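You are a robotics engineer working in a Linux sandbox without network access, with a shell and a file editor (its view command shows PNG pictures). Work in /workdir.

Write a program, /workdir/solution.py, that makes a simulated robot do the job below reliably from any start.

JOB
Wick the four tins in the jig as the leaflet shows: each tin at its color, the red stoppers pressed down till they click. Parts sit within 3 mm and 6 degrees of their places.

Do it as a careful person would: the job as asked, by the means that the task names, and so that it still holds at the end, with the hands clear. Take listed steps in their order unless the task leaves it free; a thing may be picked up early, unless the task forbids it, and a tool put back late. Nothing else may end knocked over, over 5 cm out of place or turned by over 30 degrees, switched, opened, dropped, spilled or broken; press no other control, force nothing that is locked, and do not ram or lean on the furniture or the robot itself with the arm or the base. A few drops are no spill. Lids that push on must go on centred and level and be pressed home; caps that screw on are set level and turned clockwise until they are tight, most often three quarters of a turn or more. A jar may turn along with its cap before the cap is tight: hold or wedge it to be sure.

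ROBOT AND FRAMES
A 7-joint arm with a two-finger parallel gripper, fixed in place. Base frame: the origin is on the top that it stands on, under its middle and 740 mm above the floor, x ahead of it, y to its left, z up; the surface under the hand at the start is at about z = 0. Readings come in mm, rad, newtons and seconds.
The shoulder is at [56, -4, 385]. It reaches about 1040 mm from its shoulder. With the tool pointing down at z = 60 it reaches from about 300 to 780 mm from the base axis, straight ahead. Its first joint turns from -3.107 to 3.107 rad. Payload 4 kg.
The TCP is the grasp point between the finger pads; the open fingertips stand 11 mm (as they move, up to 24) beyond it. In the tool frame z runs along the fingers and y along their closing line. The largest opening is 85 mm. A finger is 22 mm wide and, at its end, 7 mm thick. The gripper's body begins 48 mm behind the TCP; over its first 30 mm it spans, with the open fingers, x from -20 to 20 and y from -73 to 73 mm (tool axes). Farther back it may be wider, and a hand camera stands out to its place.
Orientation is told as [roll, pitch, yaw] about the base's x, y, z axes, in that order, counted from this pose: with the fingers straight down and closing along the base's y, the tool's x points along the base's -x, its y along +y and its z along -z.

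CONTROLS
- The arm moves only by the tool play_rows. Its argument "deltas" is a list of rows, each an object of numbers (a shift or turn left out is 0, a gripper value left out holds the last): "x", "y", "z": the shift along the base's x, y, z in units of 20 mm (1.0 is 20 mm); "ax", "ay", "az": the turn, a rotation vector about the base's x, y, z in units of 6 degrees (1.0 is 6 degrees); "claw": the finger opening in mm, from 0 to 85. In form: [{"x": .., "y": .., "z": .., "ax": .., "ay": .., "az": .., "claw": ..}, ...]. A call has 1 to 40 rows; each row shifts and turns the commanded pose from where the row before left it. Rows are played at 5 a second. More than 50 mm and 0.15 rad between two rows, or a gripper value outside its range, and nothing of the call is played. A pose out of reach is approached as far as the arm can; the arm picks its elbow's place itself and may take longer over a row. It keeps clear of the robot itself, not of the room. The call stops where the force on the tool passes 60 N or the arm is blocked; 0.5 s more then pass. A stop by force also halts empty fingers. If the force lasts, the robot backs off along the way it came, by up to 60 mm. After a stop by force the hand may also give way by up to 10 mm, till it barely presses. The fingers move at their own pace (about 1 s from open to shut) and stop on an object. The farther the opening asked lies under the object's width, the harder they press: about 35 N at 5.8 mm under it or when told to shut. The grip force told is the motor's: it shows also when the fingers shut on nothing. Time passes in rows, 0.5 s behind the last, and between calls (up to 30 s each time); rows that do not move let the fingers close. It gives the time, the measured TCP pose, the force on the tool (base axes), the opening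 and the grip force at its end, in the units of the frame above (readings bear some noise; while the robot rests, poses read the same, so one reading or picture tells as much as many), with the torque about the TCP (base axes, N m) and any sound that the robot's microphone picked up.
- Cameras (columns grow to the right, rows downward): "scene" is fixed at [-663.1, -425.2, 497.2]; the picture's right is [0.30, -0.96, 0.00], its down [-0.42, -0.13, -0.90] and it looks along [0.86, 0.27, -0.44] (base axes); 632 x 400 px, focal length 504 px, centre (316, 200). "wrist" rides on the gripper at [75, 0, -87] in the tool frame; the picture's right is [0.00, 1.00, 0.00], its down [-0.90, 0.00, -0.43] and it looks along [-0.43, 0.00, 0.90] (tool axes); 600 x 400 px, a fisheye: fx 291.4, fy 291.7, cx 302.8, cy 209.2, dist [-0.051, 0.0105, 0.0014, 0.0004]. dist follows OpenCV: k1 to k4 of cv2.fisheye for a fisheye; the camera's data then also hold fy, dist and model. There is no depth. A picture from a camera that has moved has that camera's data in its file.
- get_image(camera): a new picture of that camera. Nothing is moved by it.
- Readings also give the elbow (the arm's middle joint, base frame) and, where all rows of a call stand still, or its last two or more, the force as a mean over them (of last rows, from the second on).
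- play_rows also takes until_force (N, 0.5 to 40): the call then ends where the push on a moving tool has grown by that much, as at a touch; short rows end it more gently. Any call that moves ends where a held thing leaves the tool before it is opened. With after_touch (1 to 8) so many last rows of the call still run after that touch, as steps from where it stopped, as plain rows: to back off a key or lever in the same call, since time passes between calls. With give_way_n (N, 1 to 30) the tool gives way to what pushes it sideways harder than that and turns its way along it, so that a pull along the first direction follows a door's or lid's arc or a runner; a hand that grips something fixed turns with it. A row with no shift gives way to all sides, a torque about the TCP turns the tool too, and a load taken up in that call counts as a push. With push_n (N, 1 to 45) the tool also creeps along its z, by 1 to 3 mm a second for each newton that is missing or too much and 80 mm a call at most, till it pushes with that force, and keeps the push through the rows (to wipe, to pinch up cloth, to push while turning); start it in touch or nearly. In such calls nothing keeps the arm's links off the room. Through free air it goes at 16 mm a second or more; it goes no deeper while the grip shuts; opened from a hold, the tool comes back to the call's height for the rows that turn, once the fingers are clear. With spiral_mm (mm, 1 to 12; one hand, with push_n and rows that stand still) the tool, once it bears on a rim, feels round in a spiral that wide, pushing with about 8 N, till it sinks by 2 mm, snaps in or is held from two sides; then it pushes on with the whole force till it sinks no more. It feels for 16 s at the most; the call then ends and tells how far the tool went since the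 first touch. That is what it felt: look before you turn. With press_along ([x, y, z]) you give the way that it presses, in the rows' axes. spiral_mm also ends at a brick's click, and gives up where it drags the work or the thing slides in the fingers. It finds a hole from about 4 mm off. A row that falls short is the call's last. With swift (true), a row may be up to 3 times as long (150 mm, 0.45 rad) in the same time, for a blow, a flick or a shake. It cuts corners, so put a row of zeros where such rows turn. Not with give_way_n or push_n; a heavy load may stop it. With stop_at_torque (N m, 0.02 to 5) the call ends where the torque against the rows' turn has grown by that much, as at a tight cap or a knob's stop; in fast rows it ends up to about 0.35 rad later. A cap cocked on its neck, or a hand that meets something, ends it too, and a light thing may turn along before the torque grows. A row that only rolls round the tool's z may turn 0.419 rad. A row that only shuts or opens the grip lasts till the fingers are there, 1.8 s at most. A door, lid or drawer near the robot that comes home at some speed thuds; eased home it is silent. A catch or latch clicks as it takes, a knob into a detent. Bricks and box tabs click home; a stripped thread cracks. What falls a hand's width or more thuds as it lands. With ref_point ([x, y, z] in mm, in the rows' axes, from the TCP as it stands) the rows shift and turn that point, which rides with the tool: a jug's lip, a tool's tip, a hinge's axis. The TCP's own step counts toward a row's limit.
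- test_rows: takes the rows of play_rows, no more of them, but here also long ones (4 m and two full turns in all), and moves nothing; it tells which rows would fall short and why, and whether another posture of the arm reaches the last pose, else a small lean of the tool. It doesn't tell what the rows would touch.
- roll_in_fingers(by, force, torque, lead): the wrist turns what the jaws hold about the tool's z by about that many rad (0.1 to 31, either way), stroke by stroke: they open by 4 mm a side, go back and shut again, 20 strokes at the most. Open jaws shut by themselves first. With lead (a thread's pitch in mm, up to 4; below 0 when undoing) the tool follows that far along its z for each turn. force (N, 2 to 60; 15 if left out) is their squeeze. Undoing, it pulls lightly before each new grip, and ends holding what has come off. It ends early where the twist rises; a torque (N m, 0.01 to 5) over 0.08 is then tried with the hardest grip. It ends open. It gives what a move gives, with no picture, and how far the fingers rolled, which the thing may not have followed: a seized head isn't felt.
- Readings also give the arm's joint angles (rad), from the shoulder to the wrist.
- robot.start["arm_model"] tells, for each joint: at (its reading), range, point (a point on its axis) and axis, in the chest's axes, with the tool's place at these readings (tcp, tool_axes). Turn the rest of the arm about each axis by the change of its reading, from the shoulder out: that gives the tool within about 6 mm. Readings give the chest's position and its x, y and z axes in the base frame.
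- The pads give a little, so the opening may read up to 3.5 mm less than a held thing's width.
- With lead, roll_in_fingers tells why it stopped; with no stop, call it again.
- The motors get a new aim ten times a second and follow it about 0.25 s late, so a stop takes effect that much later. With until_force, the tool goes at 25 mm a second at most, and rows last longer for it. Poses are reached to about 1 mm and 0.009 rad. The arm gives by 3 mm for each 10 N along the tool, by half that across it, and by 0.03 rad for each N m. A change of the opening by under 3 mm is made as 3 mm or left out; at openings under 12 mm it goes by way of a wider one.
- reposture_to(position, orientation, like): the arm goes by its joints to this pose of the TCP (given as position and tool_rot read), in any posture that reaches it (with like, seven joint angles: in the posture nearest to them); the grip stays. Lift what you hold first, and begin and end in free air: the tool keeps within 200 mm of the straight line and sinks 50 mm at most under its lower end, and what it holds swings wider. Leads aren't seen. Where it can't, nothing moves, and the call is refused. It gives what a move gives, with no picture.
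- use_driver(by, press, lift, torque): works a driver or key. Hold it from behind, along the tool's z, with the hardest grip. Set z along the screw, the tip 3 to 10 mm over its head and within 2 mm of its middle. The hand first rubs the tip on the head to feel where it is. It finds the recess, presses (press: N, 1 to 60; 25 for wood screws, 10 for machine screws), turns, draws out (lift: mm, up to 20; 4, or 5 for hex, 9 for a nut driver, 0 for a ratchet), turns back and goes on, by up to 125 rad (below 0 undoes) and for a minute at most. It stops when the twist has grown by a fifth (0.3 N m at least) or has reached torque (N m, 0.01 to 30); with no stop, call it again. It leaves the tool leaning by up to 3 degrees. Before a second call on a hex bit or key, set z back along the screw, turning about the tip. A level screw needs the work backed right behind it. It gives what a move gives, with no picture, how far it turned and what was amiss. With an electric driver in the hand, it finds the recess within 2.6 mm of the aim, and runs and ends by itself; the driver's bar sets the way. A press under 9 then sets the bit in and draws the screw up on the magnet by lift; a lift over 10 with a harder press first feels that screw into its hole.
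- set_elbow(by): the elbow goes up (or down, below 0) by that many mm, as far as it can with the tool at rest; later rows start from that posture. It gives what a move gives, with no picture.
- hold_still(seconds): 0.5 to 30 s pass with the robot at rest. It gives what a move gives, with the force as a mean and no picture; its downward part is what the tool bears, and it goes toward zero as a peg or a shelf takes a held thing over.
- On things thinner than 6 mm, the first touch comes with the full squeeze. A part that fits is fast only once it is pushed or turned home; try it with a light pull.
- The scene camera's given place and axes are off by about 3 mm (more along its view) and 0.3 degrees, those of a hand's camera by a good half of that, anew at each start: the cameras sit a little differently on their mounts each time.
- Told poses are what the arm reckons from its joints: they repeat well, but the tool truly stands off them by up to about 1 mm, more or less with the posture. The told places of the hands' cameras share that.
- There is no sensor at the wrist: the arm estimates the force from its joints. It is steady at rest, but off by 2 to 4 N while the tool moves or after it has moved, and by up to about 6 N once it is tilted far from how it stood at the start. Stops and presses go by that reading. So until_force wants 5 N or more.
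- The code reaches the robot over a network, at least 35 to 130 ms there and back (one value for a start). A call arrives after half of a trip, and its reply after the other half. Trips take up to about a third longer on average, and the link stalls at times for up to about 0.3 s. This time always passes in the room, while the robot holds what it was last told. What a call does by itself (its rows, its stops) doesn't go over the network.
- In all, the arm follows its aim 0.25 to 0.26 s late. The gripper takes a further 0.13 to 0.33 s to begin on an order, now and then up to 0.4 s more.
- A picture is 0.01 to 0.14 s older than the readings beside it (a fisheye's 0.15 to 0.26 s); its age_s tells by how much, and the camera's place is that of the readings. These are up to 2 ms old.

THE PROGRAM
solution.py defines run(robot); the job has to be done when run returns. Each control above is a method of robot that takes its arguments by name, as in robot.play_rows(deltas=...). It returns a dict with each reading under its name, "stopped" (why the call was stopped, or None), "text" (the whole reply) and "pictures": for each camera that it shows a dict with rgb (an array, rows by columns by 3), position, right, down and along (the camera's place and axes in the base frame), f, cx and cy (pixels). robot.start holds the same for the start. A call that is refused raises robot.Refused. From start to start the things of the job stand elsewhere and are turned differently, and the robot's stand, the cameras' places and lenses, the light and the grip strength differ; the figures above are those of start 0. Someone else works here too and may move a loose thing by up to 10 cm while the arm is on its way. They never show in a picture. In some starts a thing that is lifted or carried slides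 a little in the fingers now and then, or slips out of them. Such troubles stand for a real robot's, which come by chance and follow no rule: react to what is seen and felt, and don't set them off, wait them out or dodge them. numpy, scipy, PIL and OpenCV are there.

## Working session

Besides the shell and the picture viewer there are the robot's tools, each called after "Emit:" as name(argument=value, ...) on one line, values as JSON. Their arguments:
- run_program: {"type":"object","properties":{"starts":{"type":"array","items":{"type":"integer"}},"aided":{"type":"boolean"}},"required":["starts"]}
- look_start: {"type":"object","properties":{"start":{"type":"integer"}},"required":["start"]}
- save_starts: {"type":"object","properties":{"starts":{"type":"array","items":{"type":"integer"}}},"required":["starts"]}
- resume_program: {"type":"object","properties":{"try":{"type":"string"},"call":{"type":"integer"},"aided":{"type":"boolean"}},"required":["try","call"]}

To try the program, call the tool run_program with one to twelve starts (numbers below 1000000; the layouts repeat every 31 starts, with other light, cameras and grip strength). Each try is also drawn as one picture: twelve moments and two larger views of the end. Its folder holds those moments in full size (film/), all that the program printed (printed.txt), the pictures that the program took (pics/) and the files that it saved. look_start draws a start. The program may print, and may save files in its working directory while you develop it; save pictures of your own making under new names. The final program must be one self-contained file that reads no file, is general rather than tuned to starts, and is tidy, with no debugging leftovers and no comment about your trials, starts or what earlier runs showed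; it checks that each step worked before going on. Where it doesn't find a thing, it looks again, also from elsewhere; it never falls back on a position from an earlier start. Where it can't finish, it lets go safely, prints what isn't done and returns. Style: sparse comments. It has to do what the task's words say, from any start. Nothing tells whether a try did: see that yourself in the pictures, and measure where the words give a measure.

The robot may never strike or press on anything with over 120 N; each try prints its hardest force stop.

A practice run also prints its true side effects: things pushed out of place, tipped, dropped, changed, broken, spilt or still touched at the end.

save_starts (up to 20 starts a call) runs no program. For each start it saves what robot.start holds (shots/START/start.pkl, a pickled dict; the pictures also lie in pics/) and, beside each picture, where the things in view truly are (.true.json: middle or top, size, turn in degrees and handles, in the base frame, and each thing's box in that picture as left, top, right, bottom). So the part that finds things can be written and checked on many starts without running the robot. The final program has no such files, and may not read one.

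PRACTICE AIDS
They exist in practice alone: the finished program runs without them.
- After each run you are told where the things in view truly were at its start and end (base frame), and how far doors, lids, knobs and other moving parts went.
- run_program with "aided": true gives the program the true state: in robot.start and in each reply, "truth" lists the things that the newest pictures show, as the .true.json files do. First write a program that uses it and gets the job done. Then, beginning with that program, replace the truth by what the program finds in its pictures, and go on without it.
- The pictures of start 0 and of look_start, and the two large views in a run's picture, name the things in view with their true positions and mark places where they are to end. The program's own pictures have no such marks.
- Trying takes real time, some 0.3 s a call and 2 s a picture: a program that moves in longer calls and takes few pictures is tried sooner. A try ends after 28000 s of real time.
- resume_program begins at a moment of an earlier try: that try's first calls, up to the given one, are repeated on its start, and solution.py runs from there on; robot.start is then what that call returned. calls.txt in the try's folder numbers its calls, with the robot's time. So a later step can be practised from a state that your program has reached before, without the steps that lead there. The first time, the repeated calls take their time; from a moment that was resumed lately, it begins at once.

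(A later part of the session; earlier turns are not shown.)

View /workdir/v/a.png

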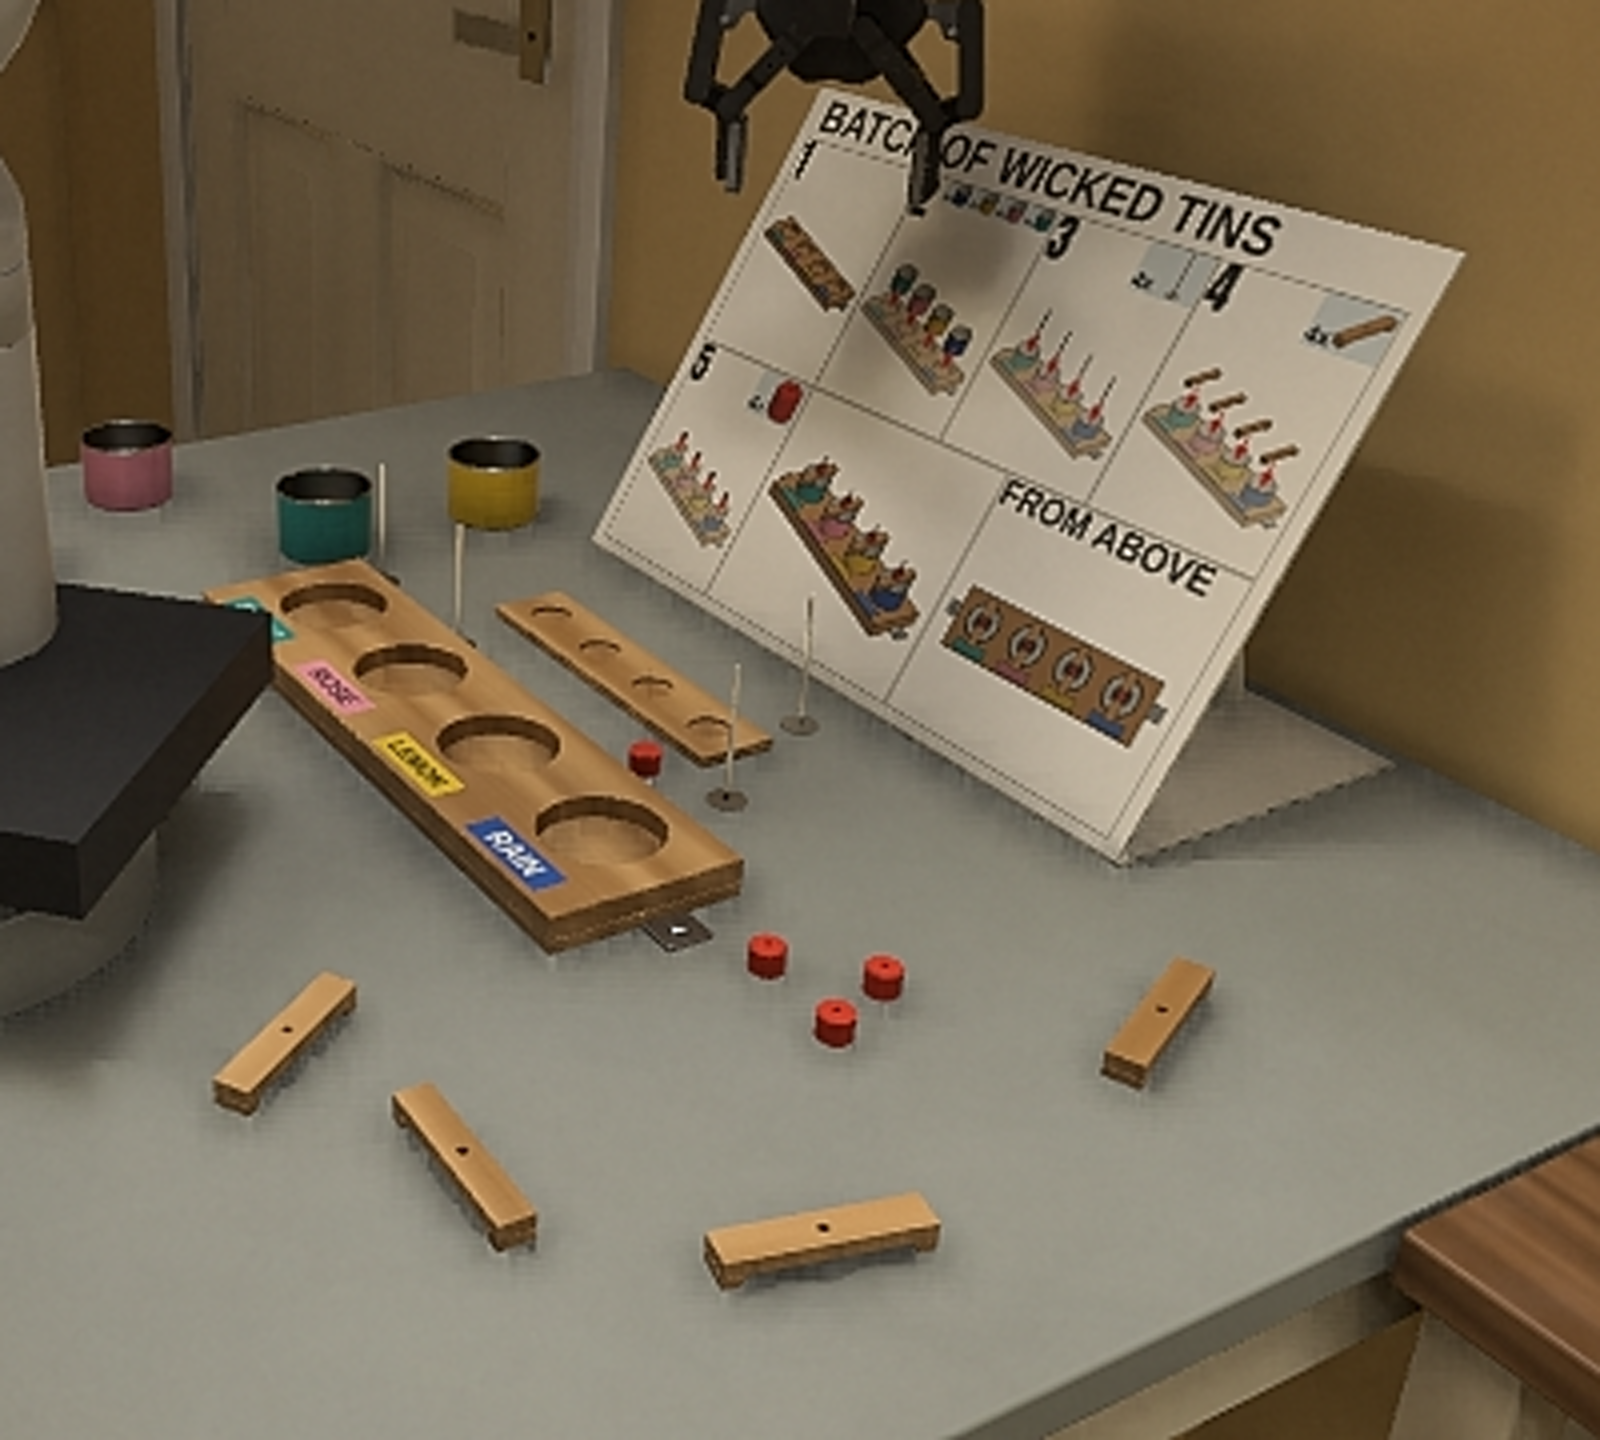

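View /workdir/v/b.png

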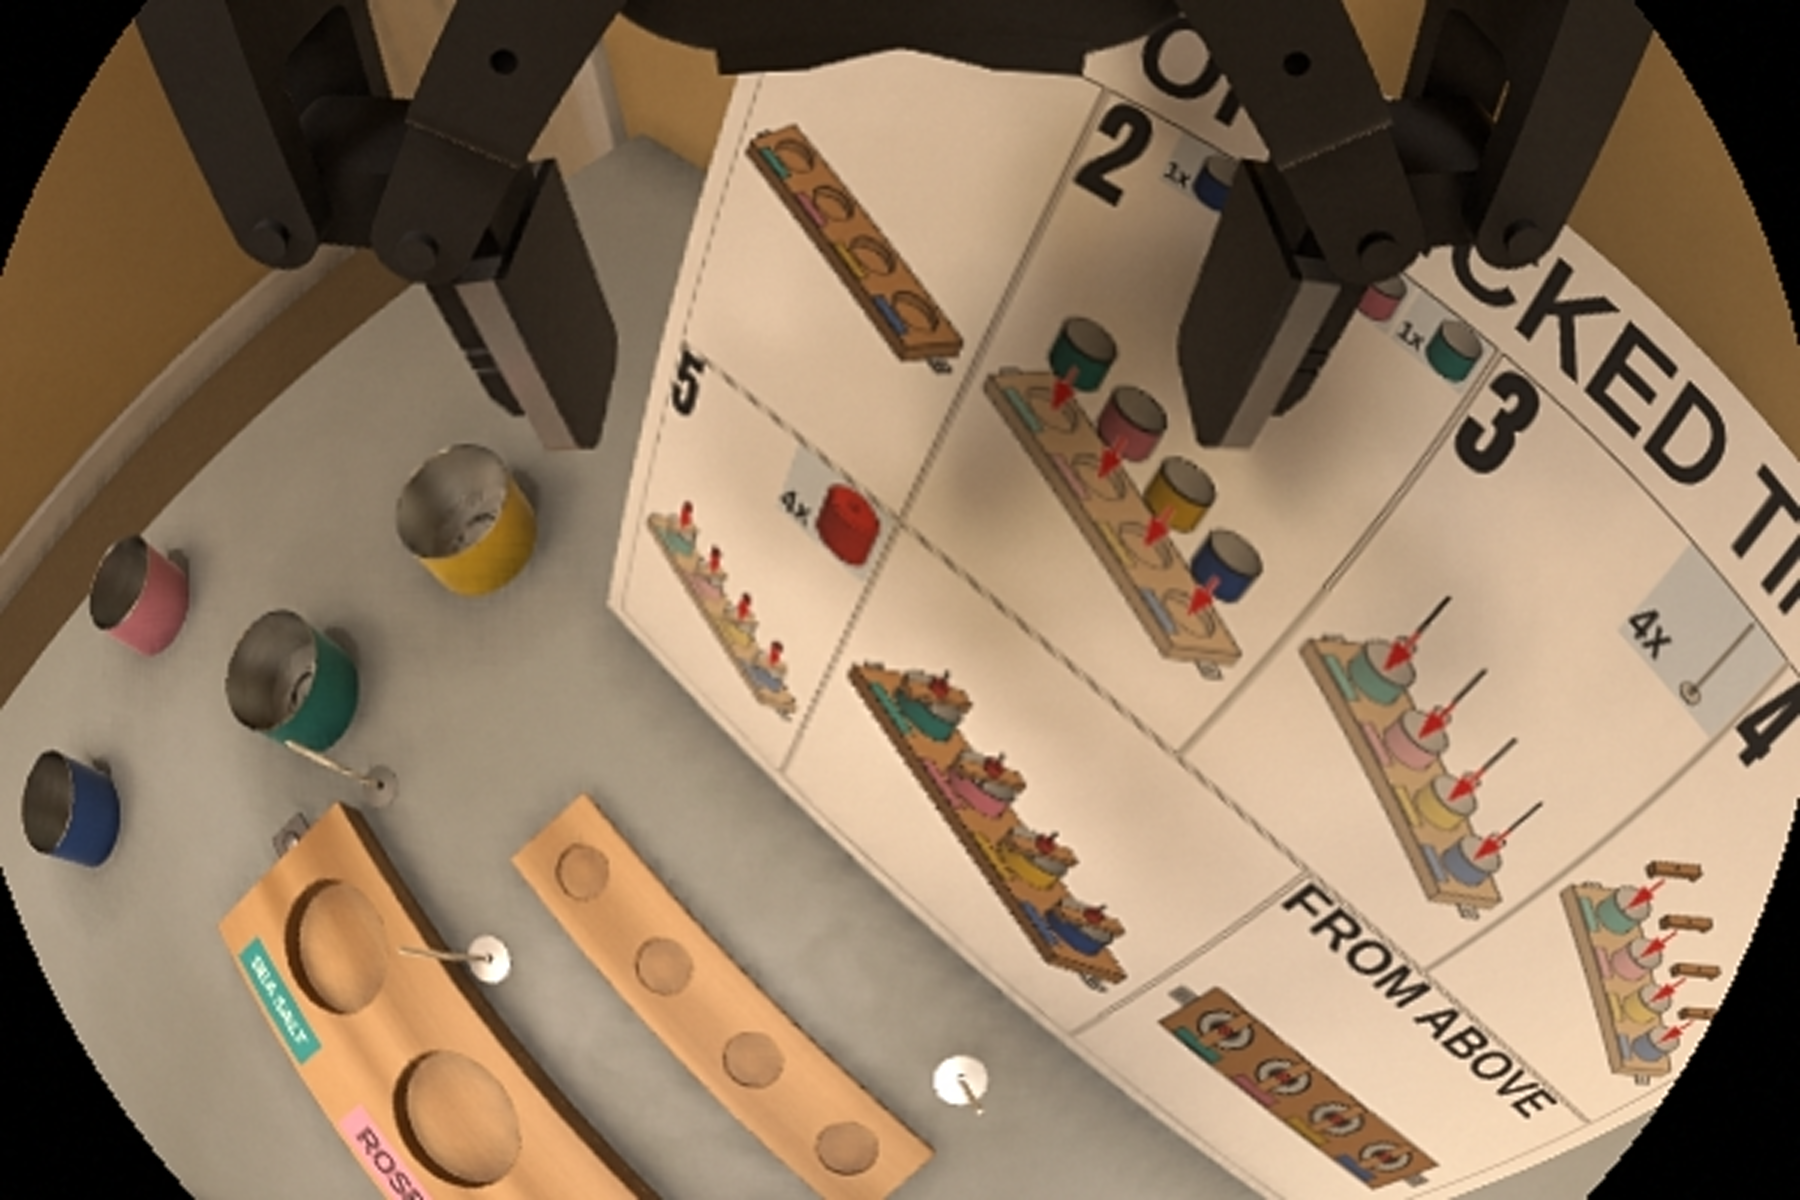

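View /workdir/v/sc0.png

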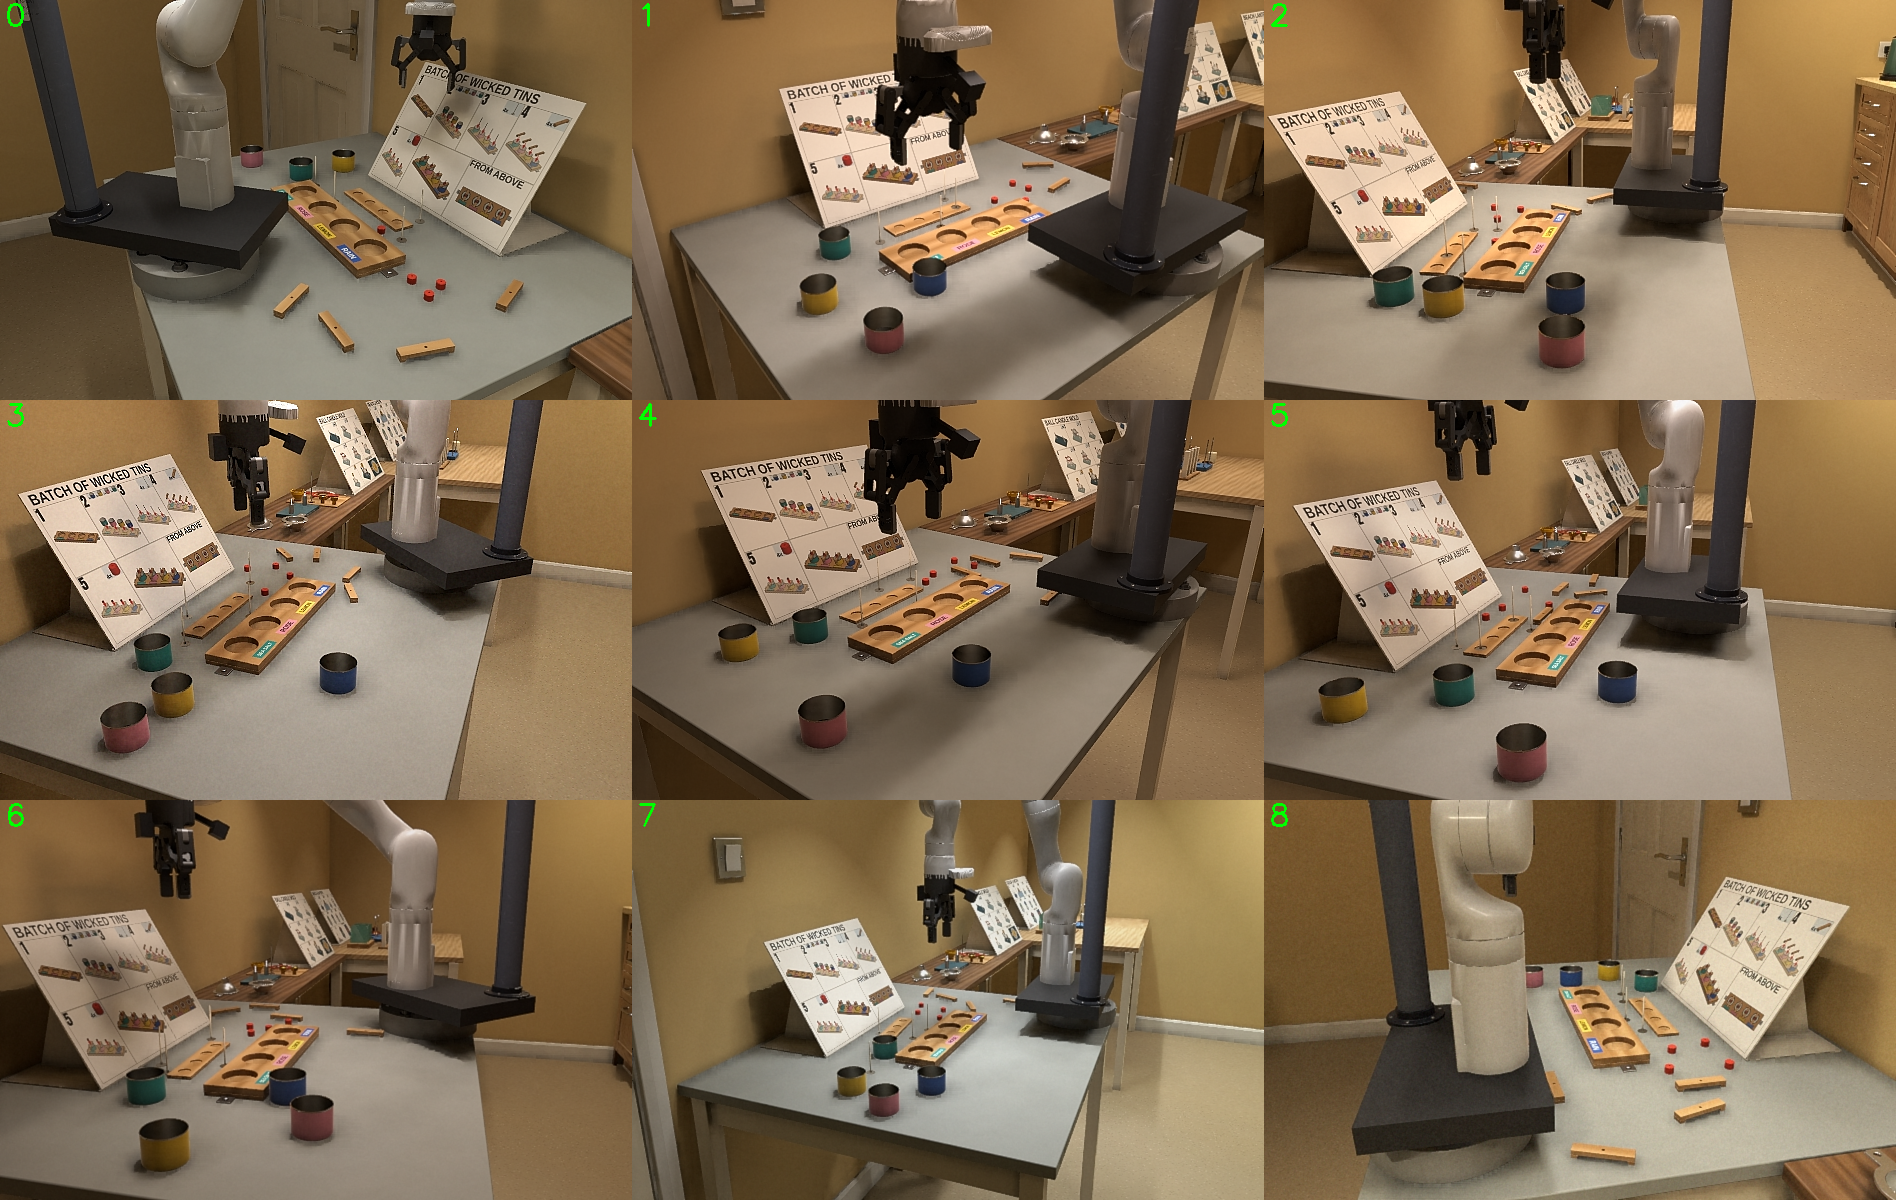

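View /workdir/v/sc1.png

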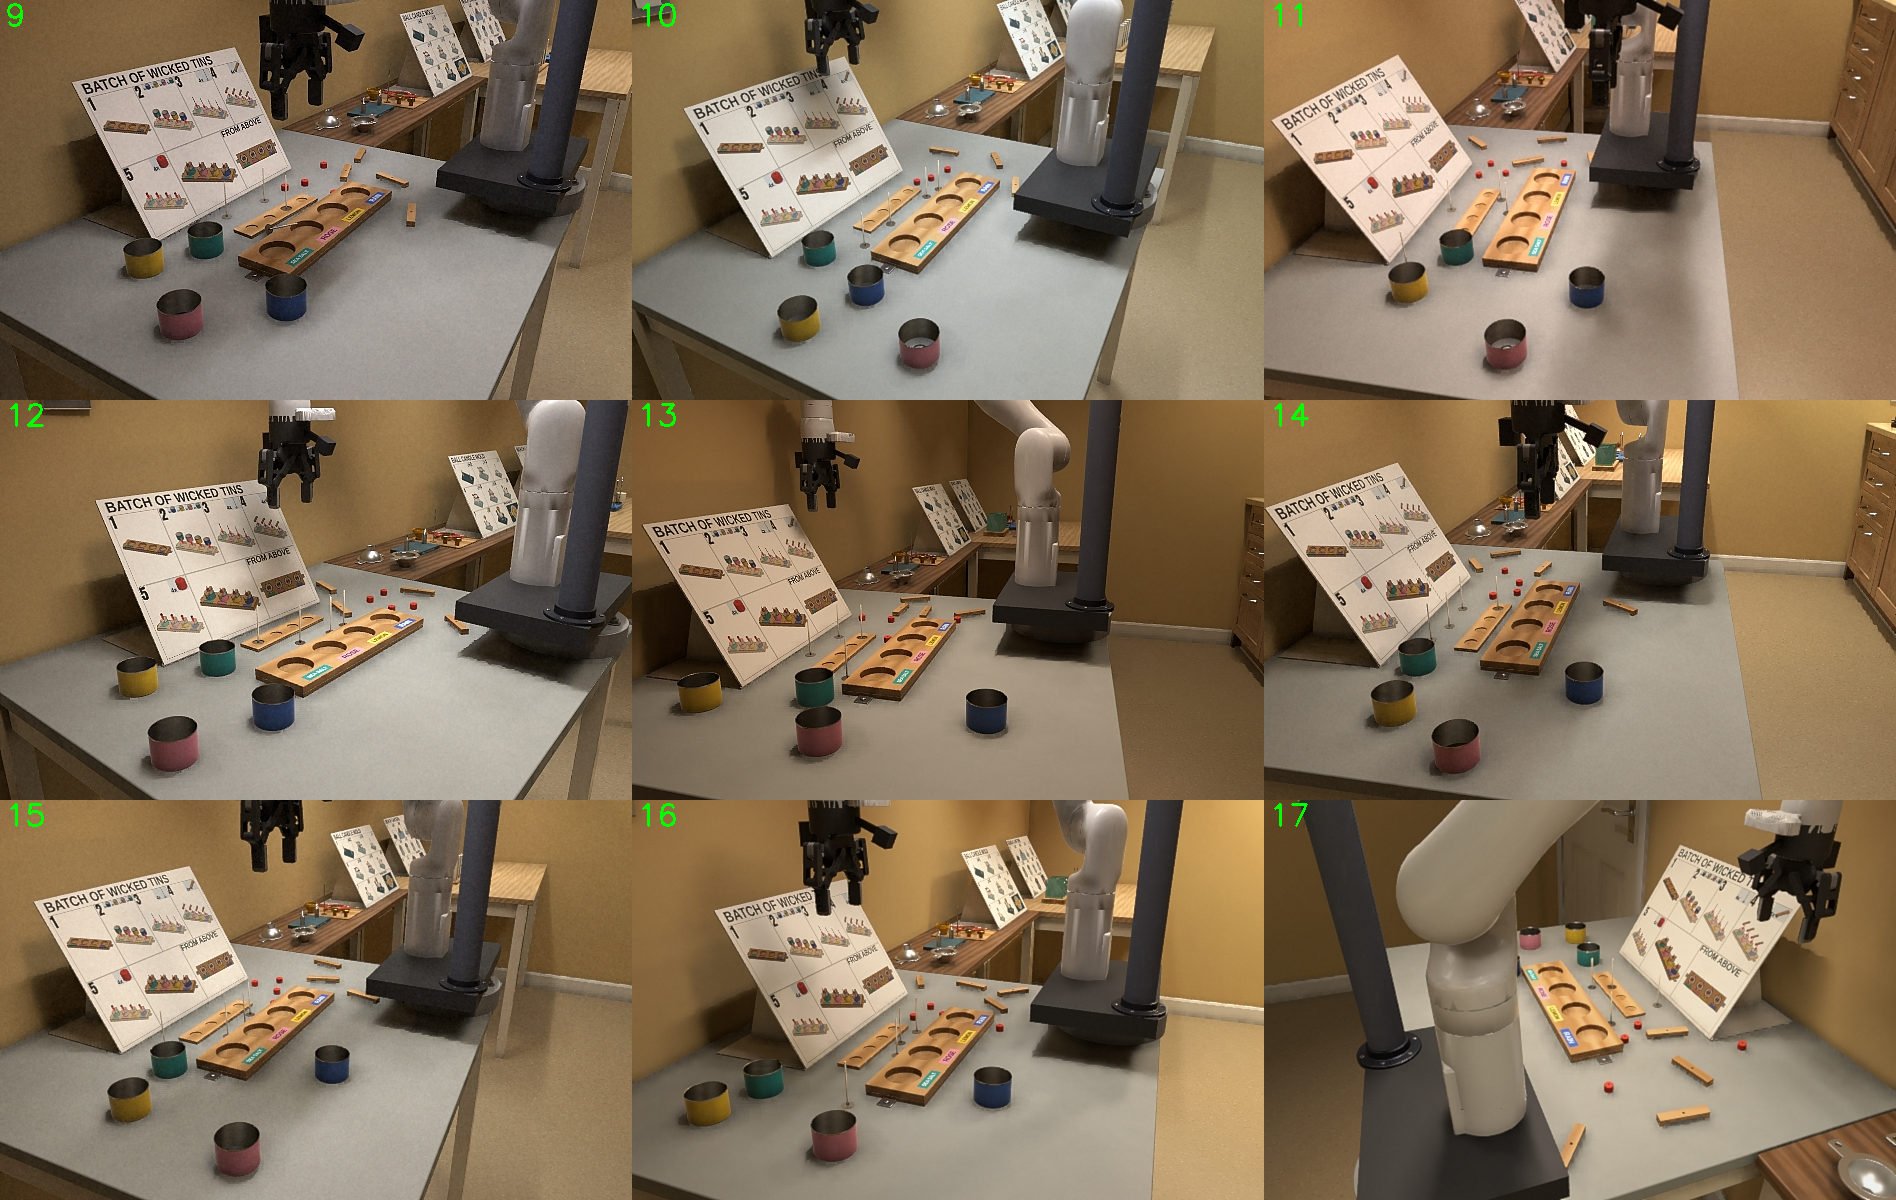

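```bash
cd /workdir; cat > m.py <<'E'
import pickle,numpy as np,cv2,json
tiles=[]
for i in range(32):
    im=np.full((330,330,3),255,np.uint8)
    if i<31:
        th={}
        for c in('scene','wrist'):
            for t in json.load(open(f'shots/{i}/pics/000_{c}.true.json'))['things']:
                th[(t['name'],tuple(t['centre']))]=t
        s=pickle.load(open(f'shots/{i}/start.pkl','rb'))
        P=lambda p:(int(165-p[1]/5),int(200-p[0]/5))
        cv2.circle(im,P((0,0)),60,(200,200,200));cv2.circle(im,P((0,0)),156,(200,200,200));cv2.circle(im,P((0,0)),3,(0,0,0))
        cv2.drawMarker(im,P(s['position']),(0,0,0))
        for t in th.values():
            n=t['name'];c=np.array(t['centre'])
            if 'tin' in n: cv2.circle(im,P(c),6,{'t':(128,128,0),'p':(200,150,255),'y':(0,200,220),'b':(255,0,0)}[n[0]],-1)
            elif 'bar' in n:
                d=np.array([np.cos(np.radians(t['yaw'])),np.sin(np.radians(t['yaw'])),0])*40
                cv2.line(im,P(c-d),P(c+d),(0,100,150),3)
            elif 'stop' in n: cv2.circle(im,P(c),2,(0,0,255),-1)
            else: cv2.circle(im,P(c),2,(0,0,0),-1)
        cv2.putText(im,str(i),(5,25),0,.8,(0,128,0),2)
        r=[np.hypot(t['centre'][0]-60,t['centre'][1]) for t in th.values()]
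        print(i,len(th),round(min(r)),round(max(r)),set((t['name'][-4:],tuple(t['size']),t['tilt'],tuple(t['foot_top_z'])) for t in th.values())-{(' tin', (59.0, 59.0, 42.0), 0, (0.0, 42.0)),(' bar', (80.0, 16.0, 12.0), 0, (0.0, 12.0)),('wick', (20.0, 20.0, 74.0), 0, (0.0, 74.0)),('pper', (16.0, 16.0, 13.0), 0, (0.0, 13.0))})
    cv2.rectangle(im,(0,0),(329,329),(0,0,0))
    tiles.append(im)
cv2.imwrite('v/a.png',np.vstack([np.hstack((tiles+tiles[-1:]*4)[j*6:j*6+6]) for j in range(6)]))
E
python3 m.py
```

```text
0 16 233 527 set()
1 16 94 582 {('wick', (20.0, 20.0, 74.0), 0, (4.0, 78.0))}
2 16 125 659 {('wick', (20.0, 20.0, 74.0), 0, (4.0, 78.0))}
3 16 132 747 set()
4 16 130 729 set()
5 16 195 663 {('wick', (20.0, 20.0, 74.0), 0, (4.0, 78.0))}
6 16 104 693 set()
7 16 145 727 set()
8 16 115 683 set()
9 16 222 744 {('wick', (20.0, 20.0, 74.0), 64, (-2.0, 52.0)), ('wick', (20.0, 20.0, 74.0), 0, (4.0, 78.0))}
10 16 127 644 set()
11 16 91 647 set()
12 16 142 737 {('wick', (20.0, 20.0, 74.0), 0, (4.0, 78.0))}
13 16 159 702 {('wick', (20.0, 20.0, 74.0), 0, (4.0, 78.0))}
14 16 236 780 {('wick', (20.0, 20.0, 74.0), 0, (4.0, 78.0))}
15 16 112 696 set()
16 16 185 734 set()
17 16 103 783 {('wick', (20.0, 20.0, 74.0), 0, (4.0, 78.0))}
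18 16 215 710 {('wick', (20.0, 20.0, 74.0), 0, (4.0, 78.0))}
19 16 154 736 set()
20 16 131 619 set()
21 16 197 799 set()
22 16 173 664 {('wick', (20.0, 20.0, 74.0), 0, (4.0, 78.0))}
23 16 103 750 {('wick', (20.0, 20.0, 74.0), 0, (4.0, 78.0))}
24 16 138 761 {('wick', (20.0, 20.0, 74.0), 0, (4.0, 78.0))}
25 16 189 611 set()
26 16 198 679 set()
27 15 132 781 set()
28 16 185 558 {('wick', (20.0, 20.0, 74.0), 0, (4.0, 78.0))}
29 16 228 750 set()
30 16 114 736 {('wick', (20.0, 20.0, 74.0), 0, (4.0, 78.0))}
```

View /workdir/v/a.png

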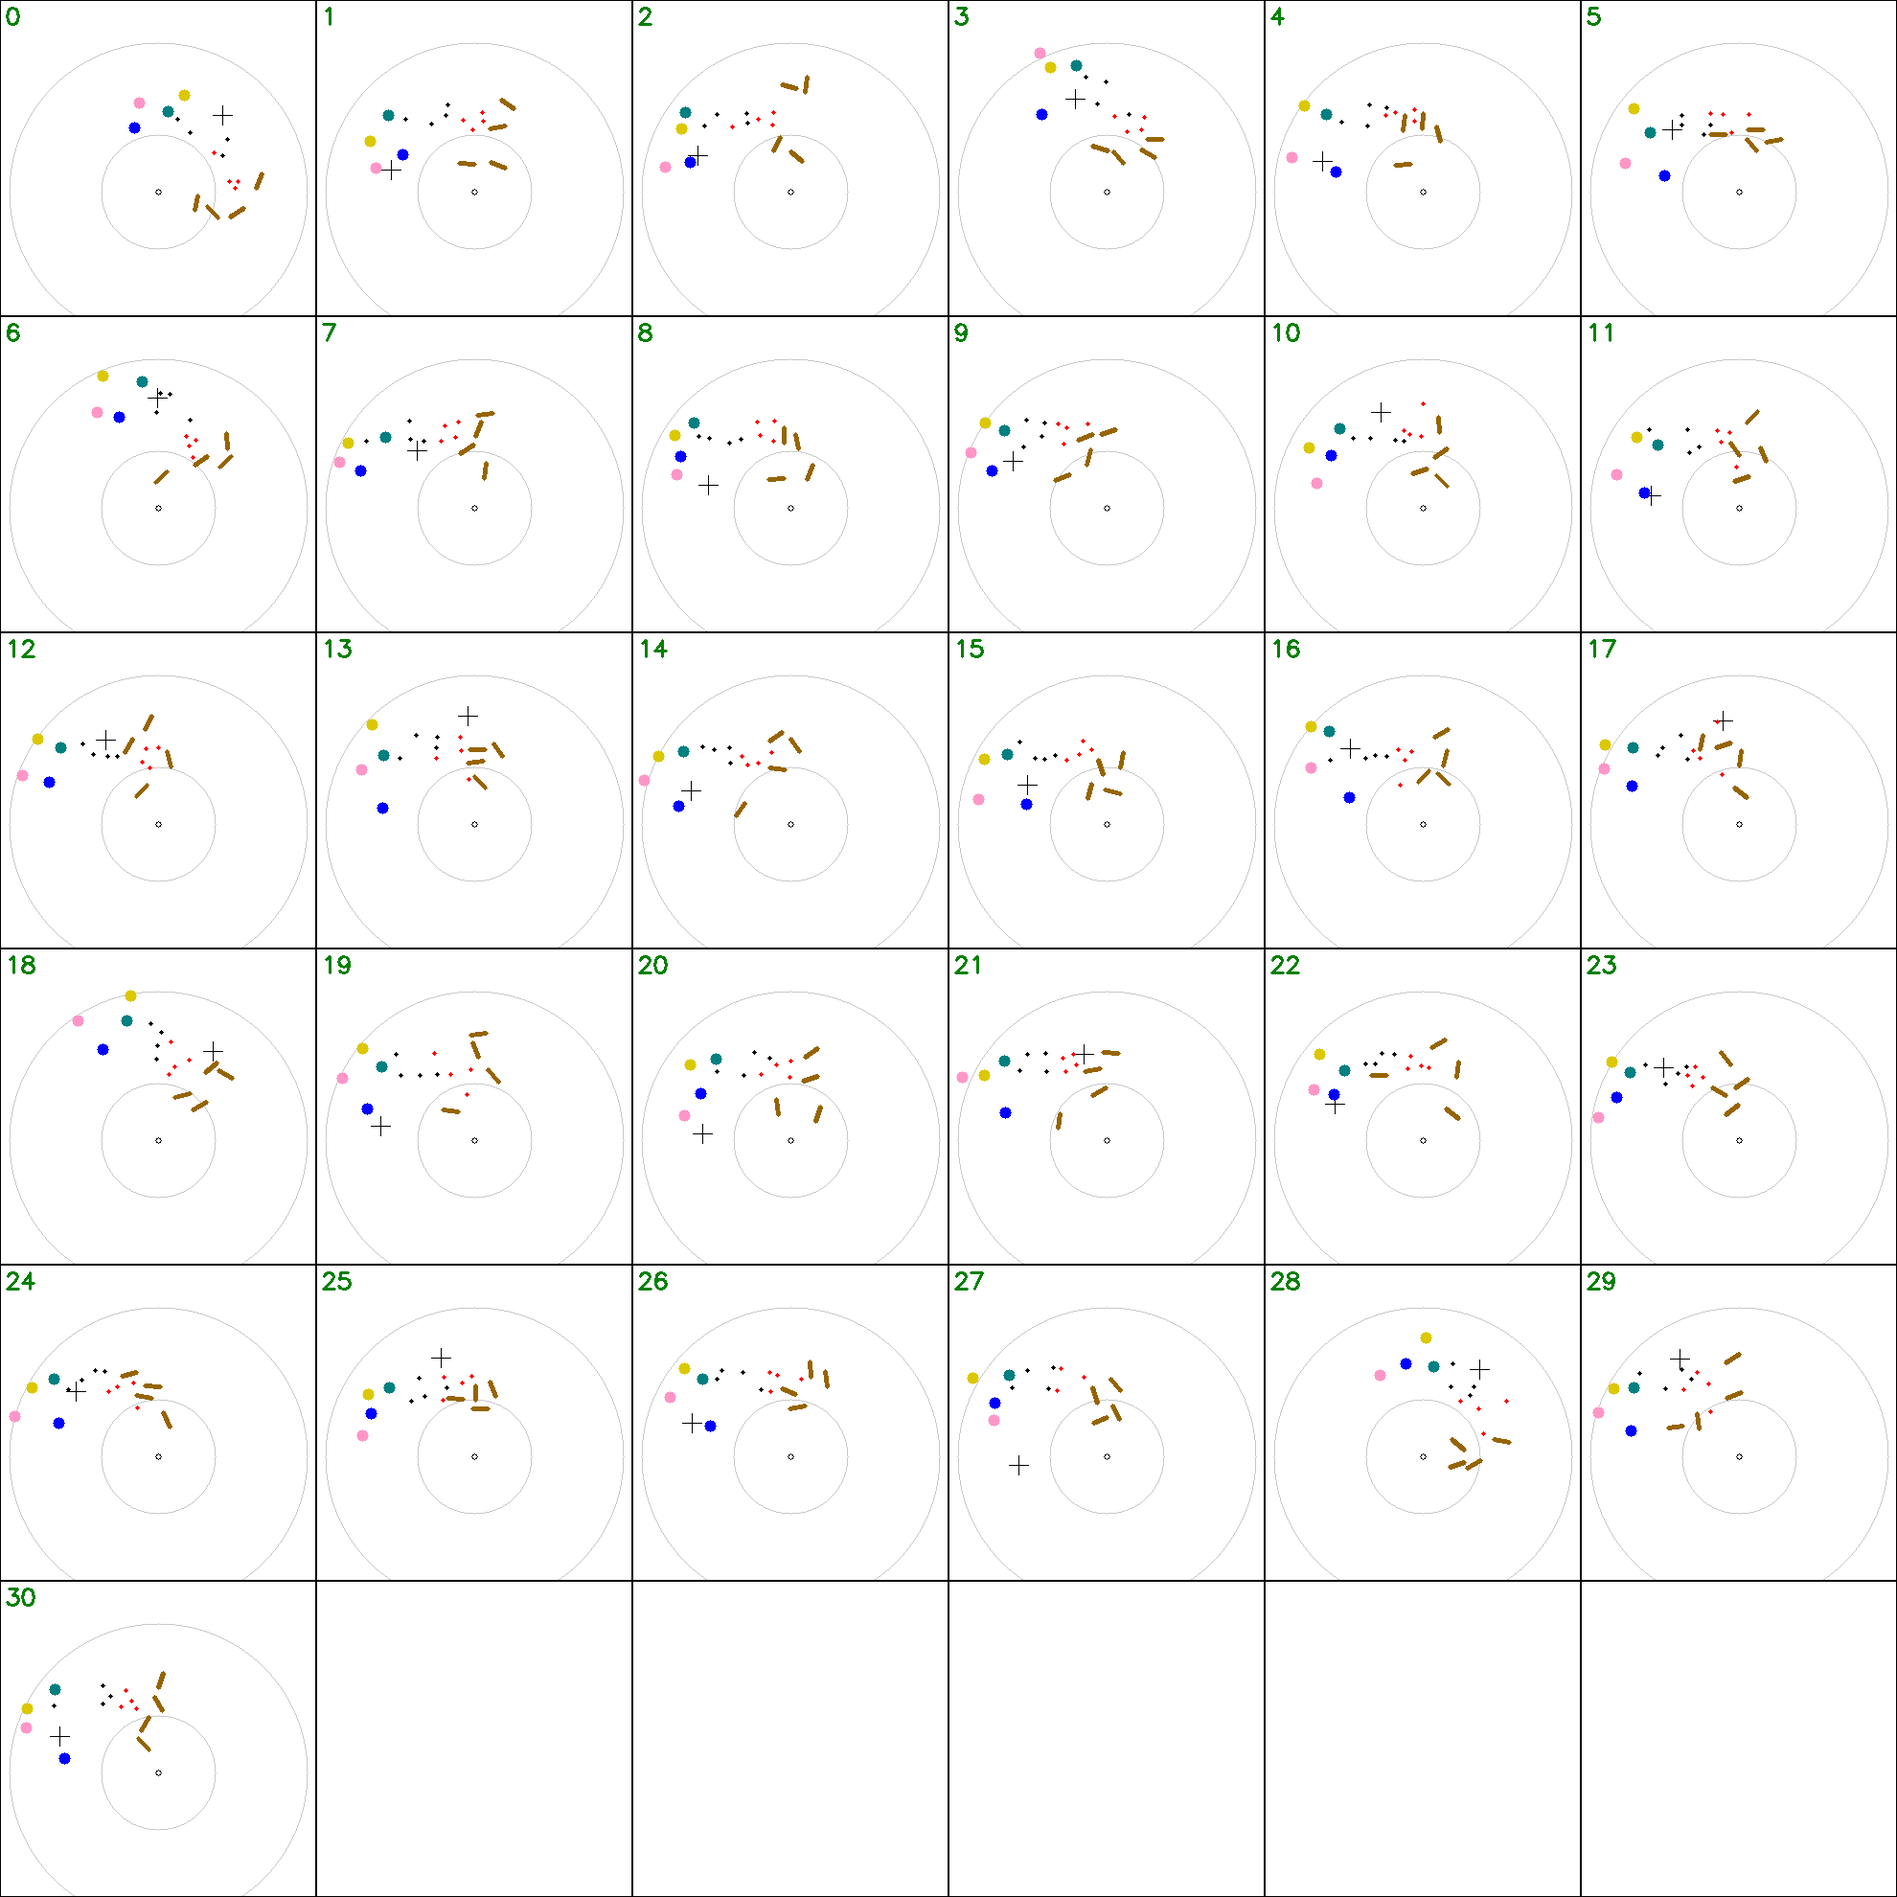

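```bash
cd /workdir
cat > base.py <<'E'
import numpy as np, cv2, pickle, time
from scipy.spatial.transform import Rotation as Rot
R0=np.diag([-1.,1,-1])
def ori(yaw,tilt=0.):
    # tilt>0: fingers point away from the camera side
    return Rot.from_euler('z',yaw,degrees=True).as_matrix()@Rot.from_euler('y',-tilt,degrees=True).as_matrix()@R0
class A:
    def __init__(s,robot):
        s.r=robot; s.up(robot.start); s.n=0; s.shots=[]
    def up(s,o):
        s.o=o; s.p=np.array(o['position'],float); s.R=Rot.from_euler('xyz',o['tool_rot']).as_matrix()@R0
        return o
    def go(s,p=None,R=None,claw=None,step=45,still=0,**k):
        p=s.p if p is None else np.array(p,float); R=s.R if R is None else R
        d=p-s.p; w=Rot.from_matrix(R@s.R.T).as_rotvec()
        n=int(max(1,np.ceil(np.linalg.norm(d)/step),np.ceil(np.linalg.norm(w)/.14)))
        row=dict(zip(('x','y','z','ax','ay','az'),map(float,np.r_[d/n/20,np.degrees(w)/n/6])))
        if claw is not None: row['claw']=claw
        o=s.up(s.r.play_rows(deltas=[row]*n+[{}]*still,**k))
        print('go',p.round(1),'err',(s.p-p).round(2),np.degrees(Rot.from_matrix(s.R@R.T).as_rotvec()).round(2),o['stopped'],'t',o['time_s'],'F',o['contact_force'],'gap',o['finger_gap'],o['grip_force'],o['joint angles'])
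        return o
    def claw(s,c):
        o=s.up(s.r.play_rows(deltas=[{'claw':c}])); print('claw',c,o['finger_gap'],o['grip_force'],o['time_s'],s.p,o['contact_force']); return o
    def pic(s,cam='wrist'):
        o=s.r.get_image(camera=cam); s.shots.append(dict(o,cam=cam,p=s.p,R=s.R)); pickle.dump(s.shots,open('shots.pkl','wb')); return o
E
cat base.py > solution.py; cat >> solution.py <<'E'
def run(robot):
    a=A(robot)
    print([x for x in dir(robot) if not x.startswith('_')])
    o=a.go([300,-230,300],ori(-50,-10)); print(o['text'],list(o.keys()),list(o['pictures'].keys()))
    o=a.pic(); print(o['text'],list(o.keys()))
    print(o.get('truth'))
    for i in range(3):
        o=a.up(robot.play_rows(deltas=[{'x':0.0}])); print(a.p,o['tool_rot'],o['time_s'])
    for i in range(4):
        o=a.up(robot.play_rows(deltas=[{'x':0.015}])); print(a.p,o['tool_rot'],o['time_s'])
    o=robot.test_rows(deltas=[{'x':-5.0},{'x':40.}]); print(o)
    # leaflet 'from above' panel
    a.go([300,-400,170],ori(-50,15)); a.pic()
    a.go([230,-200,200],ori(-50,-25)); a.pic()
    # tin
    a.go([462,97,150],ori(0)); a.go([462,97,70]); a.pic()
    a.go([500,97,70],ori(0,-25)); a.pic()
    a.go([462,97,150],ori(0))
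    # wick
    a.go([187,-335,150],ori(-50)); a.pic(); a.go([187,-335,75]); a.pic(); a.pic('scene')
    a.go(R=ori(40)); a.pic(); a.go([187,-335,150],ori(-50))
    # stopper
    a.go([54,-372,100]); a.go([54,-372,40]); a.pic()
    a.go([-109,-412,100],ori(-58)); a.go([-109,-412,30]); a.pic()
    a.go(R=ori(-148)); a.pic(); a.go([-109,-412,30],R=ori(-148,25)); a.pic();a.pic('scene')
    a.go([-109,-412,150],R=ori(-100))
    for c in (60,40,25,16,8,0):
        a.claw(c); a.pic(); a.pic('scene')
E
```

```text
(no output)
```

Emit:
run_program(starts=[0], aided=true)

```text
start 0: the program ran to its end; ended at 55 s after 58 calls; force stops 0; side effects: none; picture: runs/003_start0/film.png
truly, at the start (base frame, mm): teal tin middle [419.0, -53.0, 21.0], turned -142.0 degrees; waxed wick middle [380.0, -102.0, 37.0], turned 75.0 degrees; wick bar middle [-59.0, -200.0, 6.0], turned 167.0 degrees; pink tin middle [462.0, 97.0, 21.0], turned -9.0 degrees; waxed wick middle [310.0, -168.0, 37.0], turned 101.0 degrees; wick bar middle [-107.0, -284.0, 6.0], turned -136.0 degrees; yellow tin middle [503.0, -138.0, 21.0], turned 34.0 degrees; waxed wick middle [273.0, -360.0, 37.0], turned 164.0 degrees; wick bar middle [56.0, -527.0, 6.0], turned 159.0 degrees; blue tin middle [331.0, 122.0, 21.0], turned -77.0 degrees; waxed wick middle [187.0, -335.0, 37.0], turned 69.0 degrees; wick bar middle [-109.0, -412.0, 6.0], turned 122.0 degrees; red wick stopper middle [204.0, -292.0, 7.0], turned -26.0 degrees; red wick stopper middle [54.0, -372.0, 7.0], turned -135.0 degrees; red wick stopper middle [52.0, -419.0, 7.0], turned 122.0 degrees; red wick stopper middle [16.0, -404.0, 7.0], turned 10.0 degrees
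truly, at the end (base frame, mm): teal tin middle [419.0, -53.0, 21.0], turned -142.0 degrees; waxed wick middle [380.0, -102.0, 37.0], turned 75.0 degrees; wick bar middle [-59.0, -200.0, 6.0], turned 167.0 degrees; pink tin middle [388.0, 77.0, 21.0], turned -9.0 degrees; waxed wick middle [310.0, -168.0, 37.0], turned 101.0 degrees; wick bar middle [-107.0, -284.0, 6.0], turned -136.0 degrees; yellow tin middle [503.0, -138.0, 21.0], turned 34.0 degrees; waxed wick middle [273.0, -360.0, 37.0], turned 164.0 degrees; wick bar middle [56.0, -527.0, 6.0], turned 159.0 degrees; waxed wick middle [187.0, -335.0, 37.0], turned 69.0 degrees; wick bar middle [-109.0, -412.0, 6.0], turned 122.0 degrees; red wick stopper middle [204.0, -292.0, 7.0], turned -26.0 degrees; red wick stopper middle [54.0, -372.0, 7.0], turned -135.0 degrees; red wick stopper middle [52.0, -419.0, 7.0], turned 122.0 degrees; red wick stopper middle [16.0, -404.0, 7.0], turned 10.0 degrees; lower mold half middle [-48.0, -737.0, 17.0], turned -135.0 degrees
 85.1 0.0 [0.531, 0.848, 0.433, 1.986, -0.757, 0.476, -2.672]
go [500.  97.  70.] err [ 0.5 -0.9  0.3] [-0.1   0.04 -0.07] None t 17.0 F [0.6, 0.4, 0.1] gap 85.1 0.1 [0.428, 1.121, 0.506, 1.351, -0.511, 1.257, -2.937]
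go [462.  97. 150.] err [-0.5  0.7  0.3] [ 0.4  -0.06  0.11] None t 18.6 F [-0.9, 1.0, 0.5] gap 85.1 0.1 [0.661, 0.691, 0.63, 1.977, -0.653, 0.681, -2.756]
go [ 187. -335.  150.] err [ 1.   0.2 -0.1] [ 0.01  0.16 -0.08] None t 22.4 F [-0.3, 1.0, 0.0] gap 85.1 0.0 [-0.66, 0.66, 0.771, 2.155, -0.794, 0.639, -2.014]
go [ 187. -335.   75.] err [-0.8 -1.1  0. ] [0. 0. 0.] None t 24.3 F [-1.6, 0.0, 1.4] gap 85.1 0.1 [-0.841, 0.812, 0.52, 2.175, -1.038, 0.429, -1.803]
go [ 186.2 -336.1   75. ] err [-0.1  0.5  0. ] [ 0.1   0.23 -0.12] None t 27.7 F [-0.3, -0.4, 1.0] gap 85.1 0.1 [-1.077, 0.759, 0.187, 2.164, -0.506, 0.26, -0.74]
go [ 187. -335.  150.] err [ 0.4  0.3 -0.3] [-0.59 -0.19 -0.02] None t 30.8 F [0.0, -0.5, 0.4] gap 85.1 0.1 [-0.66, 0.656, 0.775, 2.169, -0.819, 0.625, -1.986]
go [  54. -372.  100.] err [-0.5  0.5 -0.4] [ 0.12 -0.05  0.17] None t 32.4 F [0.0, 0.4, 0.1] gap 85.1 0.1 [-1.157, 0.773, 0.621, 2.142, -0.96, 0.525, -1.492]
go [  54. -372.   40.] err [ 0.5  0.9 -0.5] [0.18 0.15 0.06] None t 33.5 F [-0.7, 1.5, 0.7] gap 85.1 0.1 [-1.285, 0.897, 0.426, 2.131, -1.152, 0.363, -1.326]
go [-109. -412.  100.] err [ 0.9 -0.9  0.7] [-0.12  0.19 -0.1 ] None t 35.9 F [-0.8, 0.2, 1.2] gap 85.1 0.1 [-1.496, 0.88, 0.714, 1.887, -0.874, 0.717, -1.422]
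go [-109. -412.   30.] err [-1.4  0.   0.6] [-0.1  -0.06  0.  ] None t 37.6 F [0.2, 1.3, -0.3] gap 85.1 0.0 [-1.587, 1.007, 0.572, 1.878, -1.004, 0.572, -1.316]
go [-110.4 -412.    30.6] err [ 0.   0.  -0.4] [ 0.21 -0.34  0.01] None t 41.0 F [0.1, -0.1, -0.3] gap 85.1 0.1 [-1.426, 1.127, 0.859, 1.873, -1.236, 0.815, -2.731]
go [-109. -412.   30.] err [0.  0.  0.2] [ 0.01 -0.02  0.01] None t 42.8 F [1.4, 0.7, 0.1] gap 85.1 0.1 [-1.084, 1.243, 0.948, 2.196, -2.124, 0.569, -2.162]
go [-109. -412.  150.] err [ 0.8  0.  -0.7] [ 0.   0.  -0.1] None t 46.0 F [-0.5, 0.6, -0.5] gap 85.1 0.0 [-1.312, 0.92, 1.066, 1.874, -0.984, 0.991, -2.056]
claw 60 60.3 0.2 47.2 [-108.2 -412.   149.2] [-0.5, 0.6, -0.5]
claw 40 40.3 0.1 48.7 [-108.2 -412.   149.2] [-0.6, 0.4, -0.4]
claw 25 25.2 0.1 50.4 [-108.2 -412.   149.2] [-0.5, 0.5, -0.4]
claw 16 16.3 0.1 52.0 [-108.2 -412.   149.2] [-0.4, 0.6, -0.5]
claw 8 8.9 0.1 53.5 [-108.2 -412.   149.2] [-0.3, 0.5, -0.4]
claw 0 0.0 27.9 55.1 [-108.2 -412.   149.2] [-0.5, 0.3, -0.6]
```

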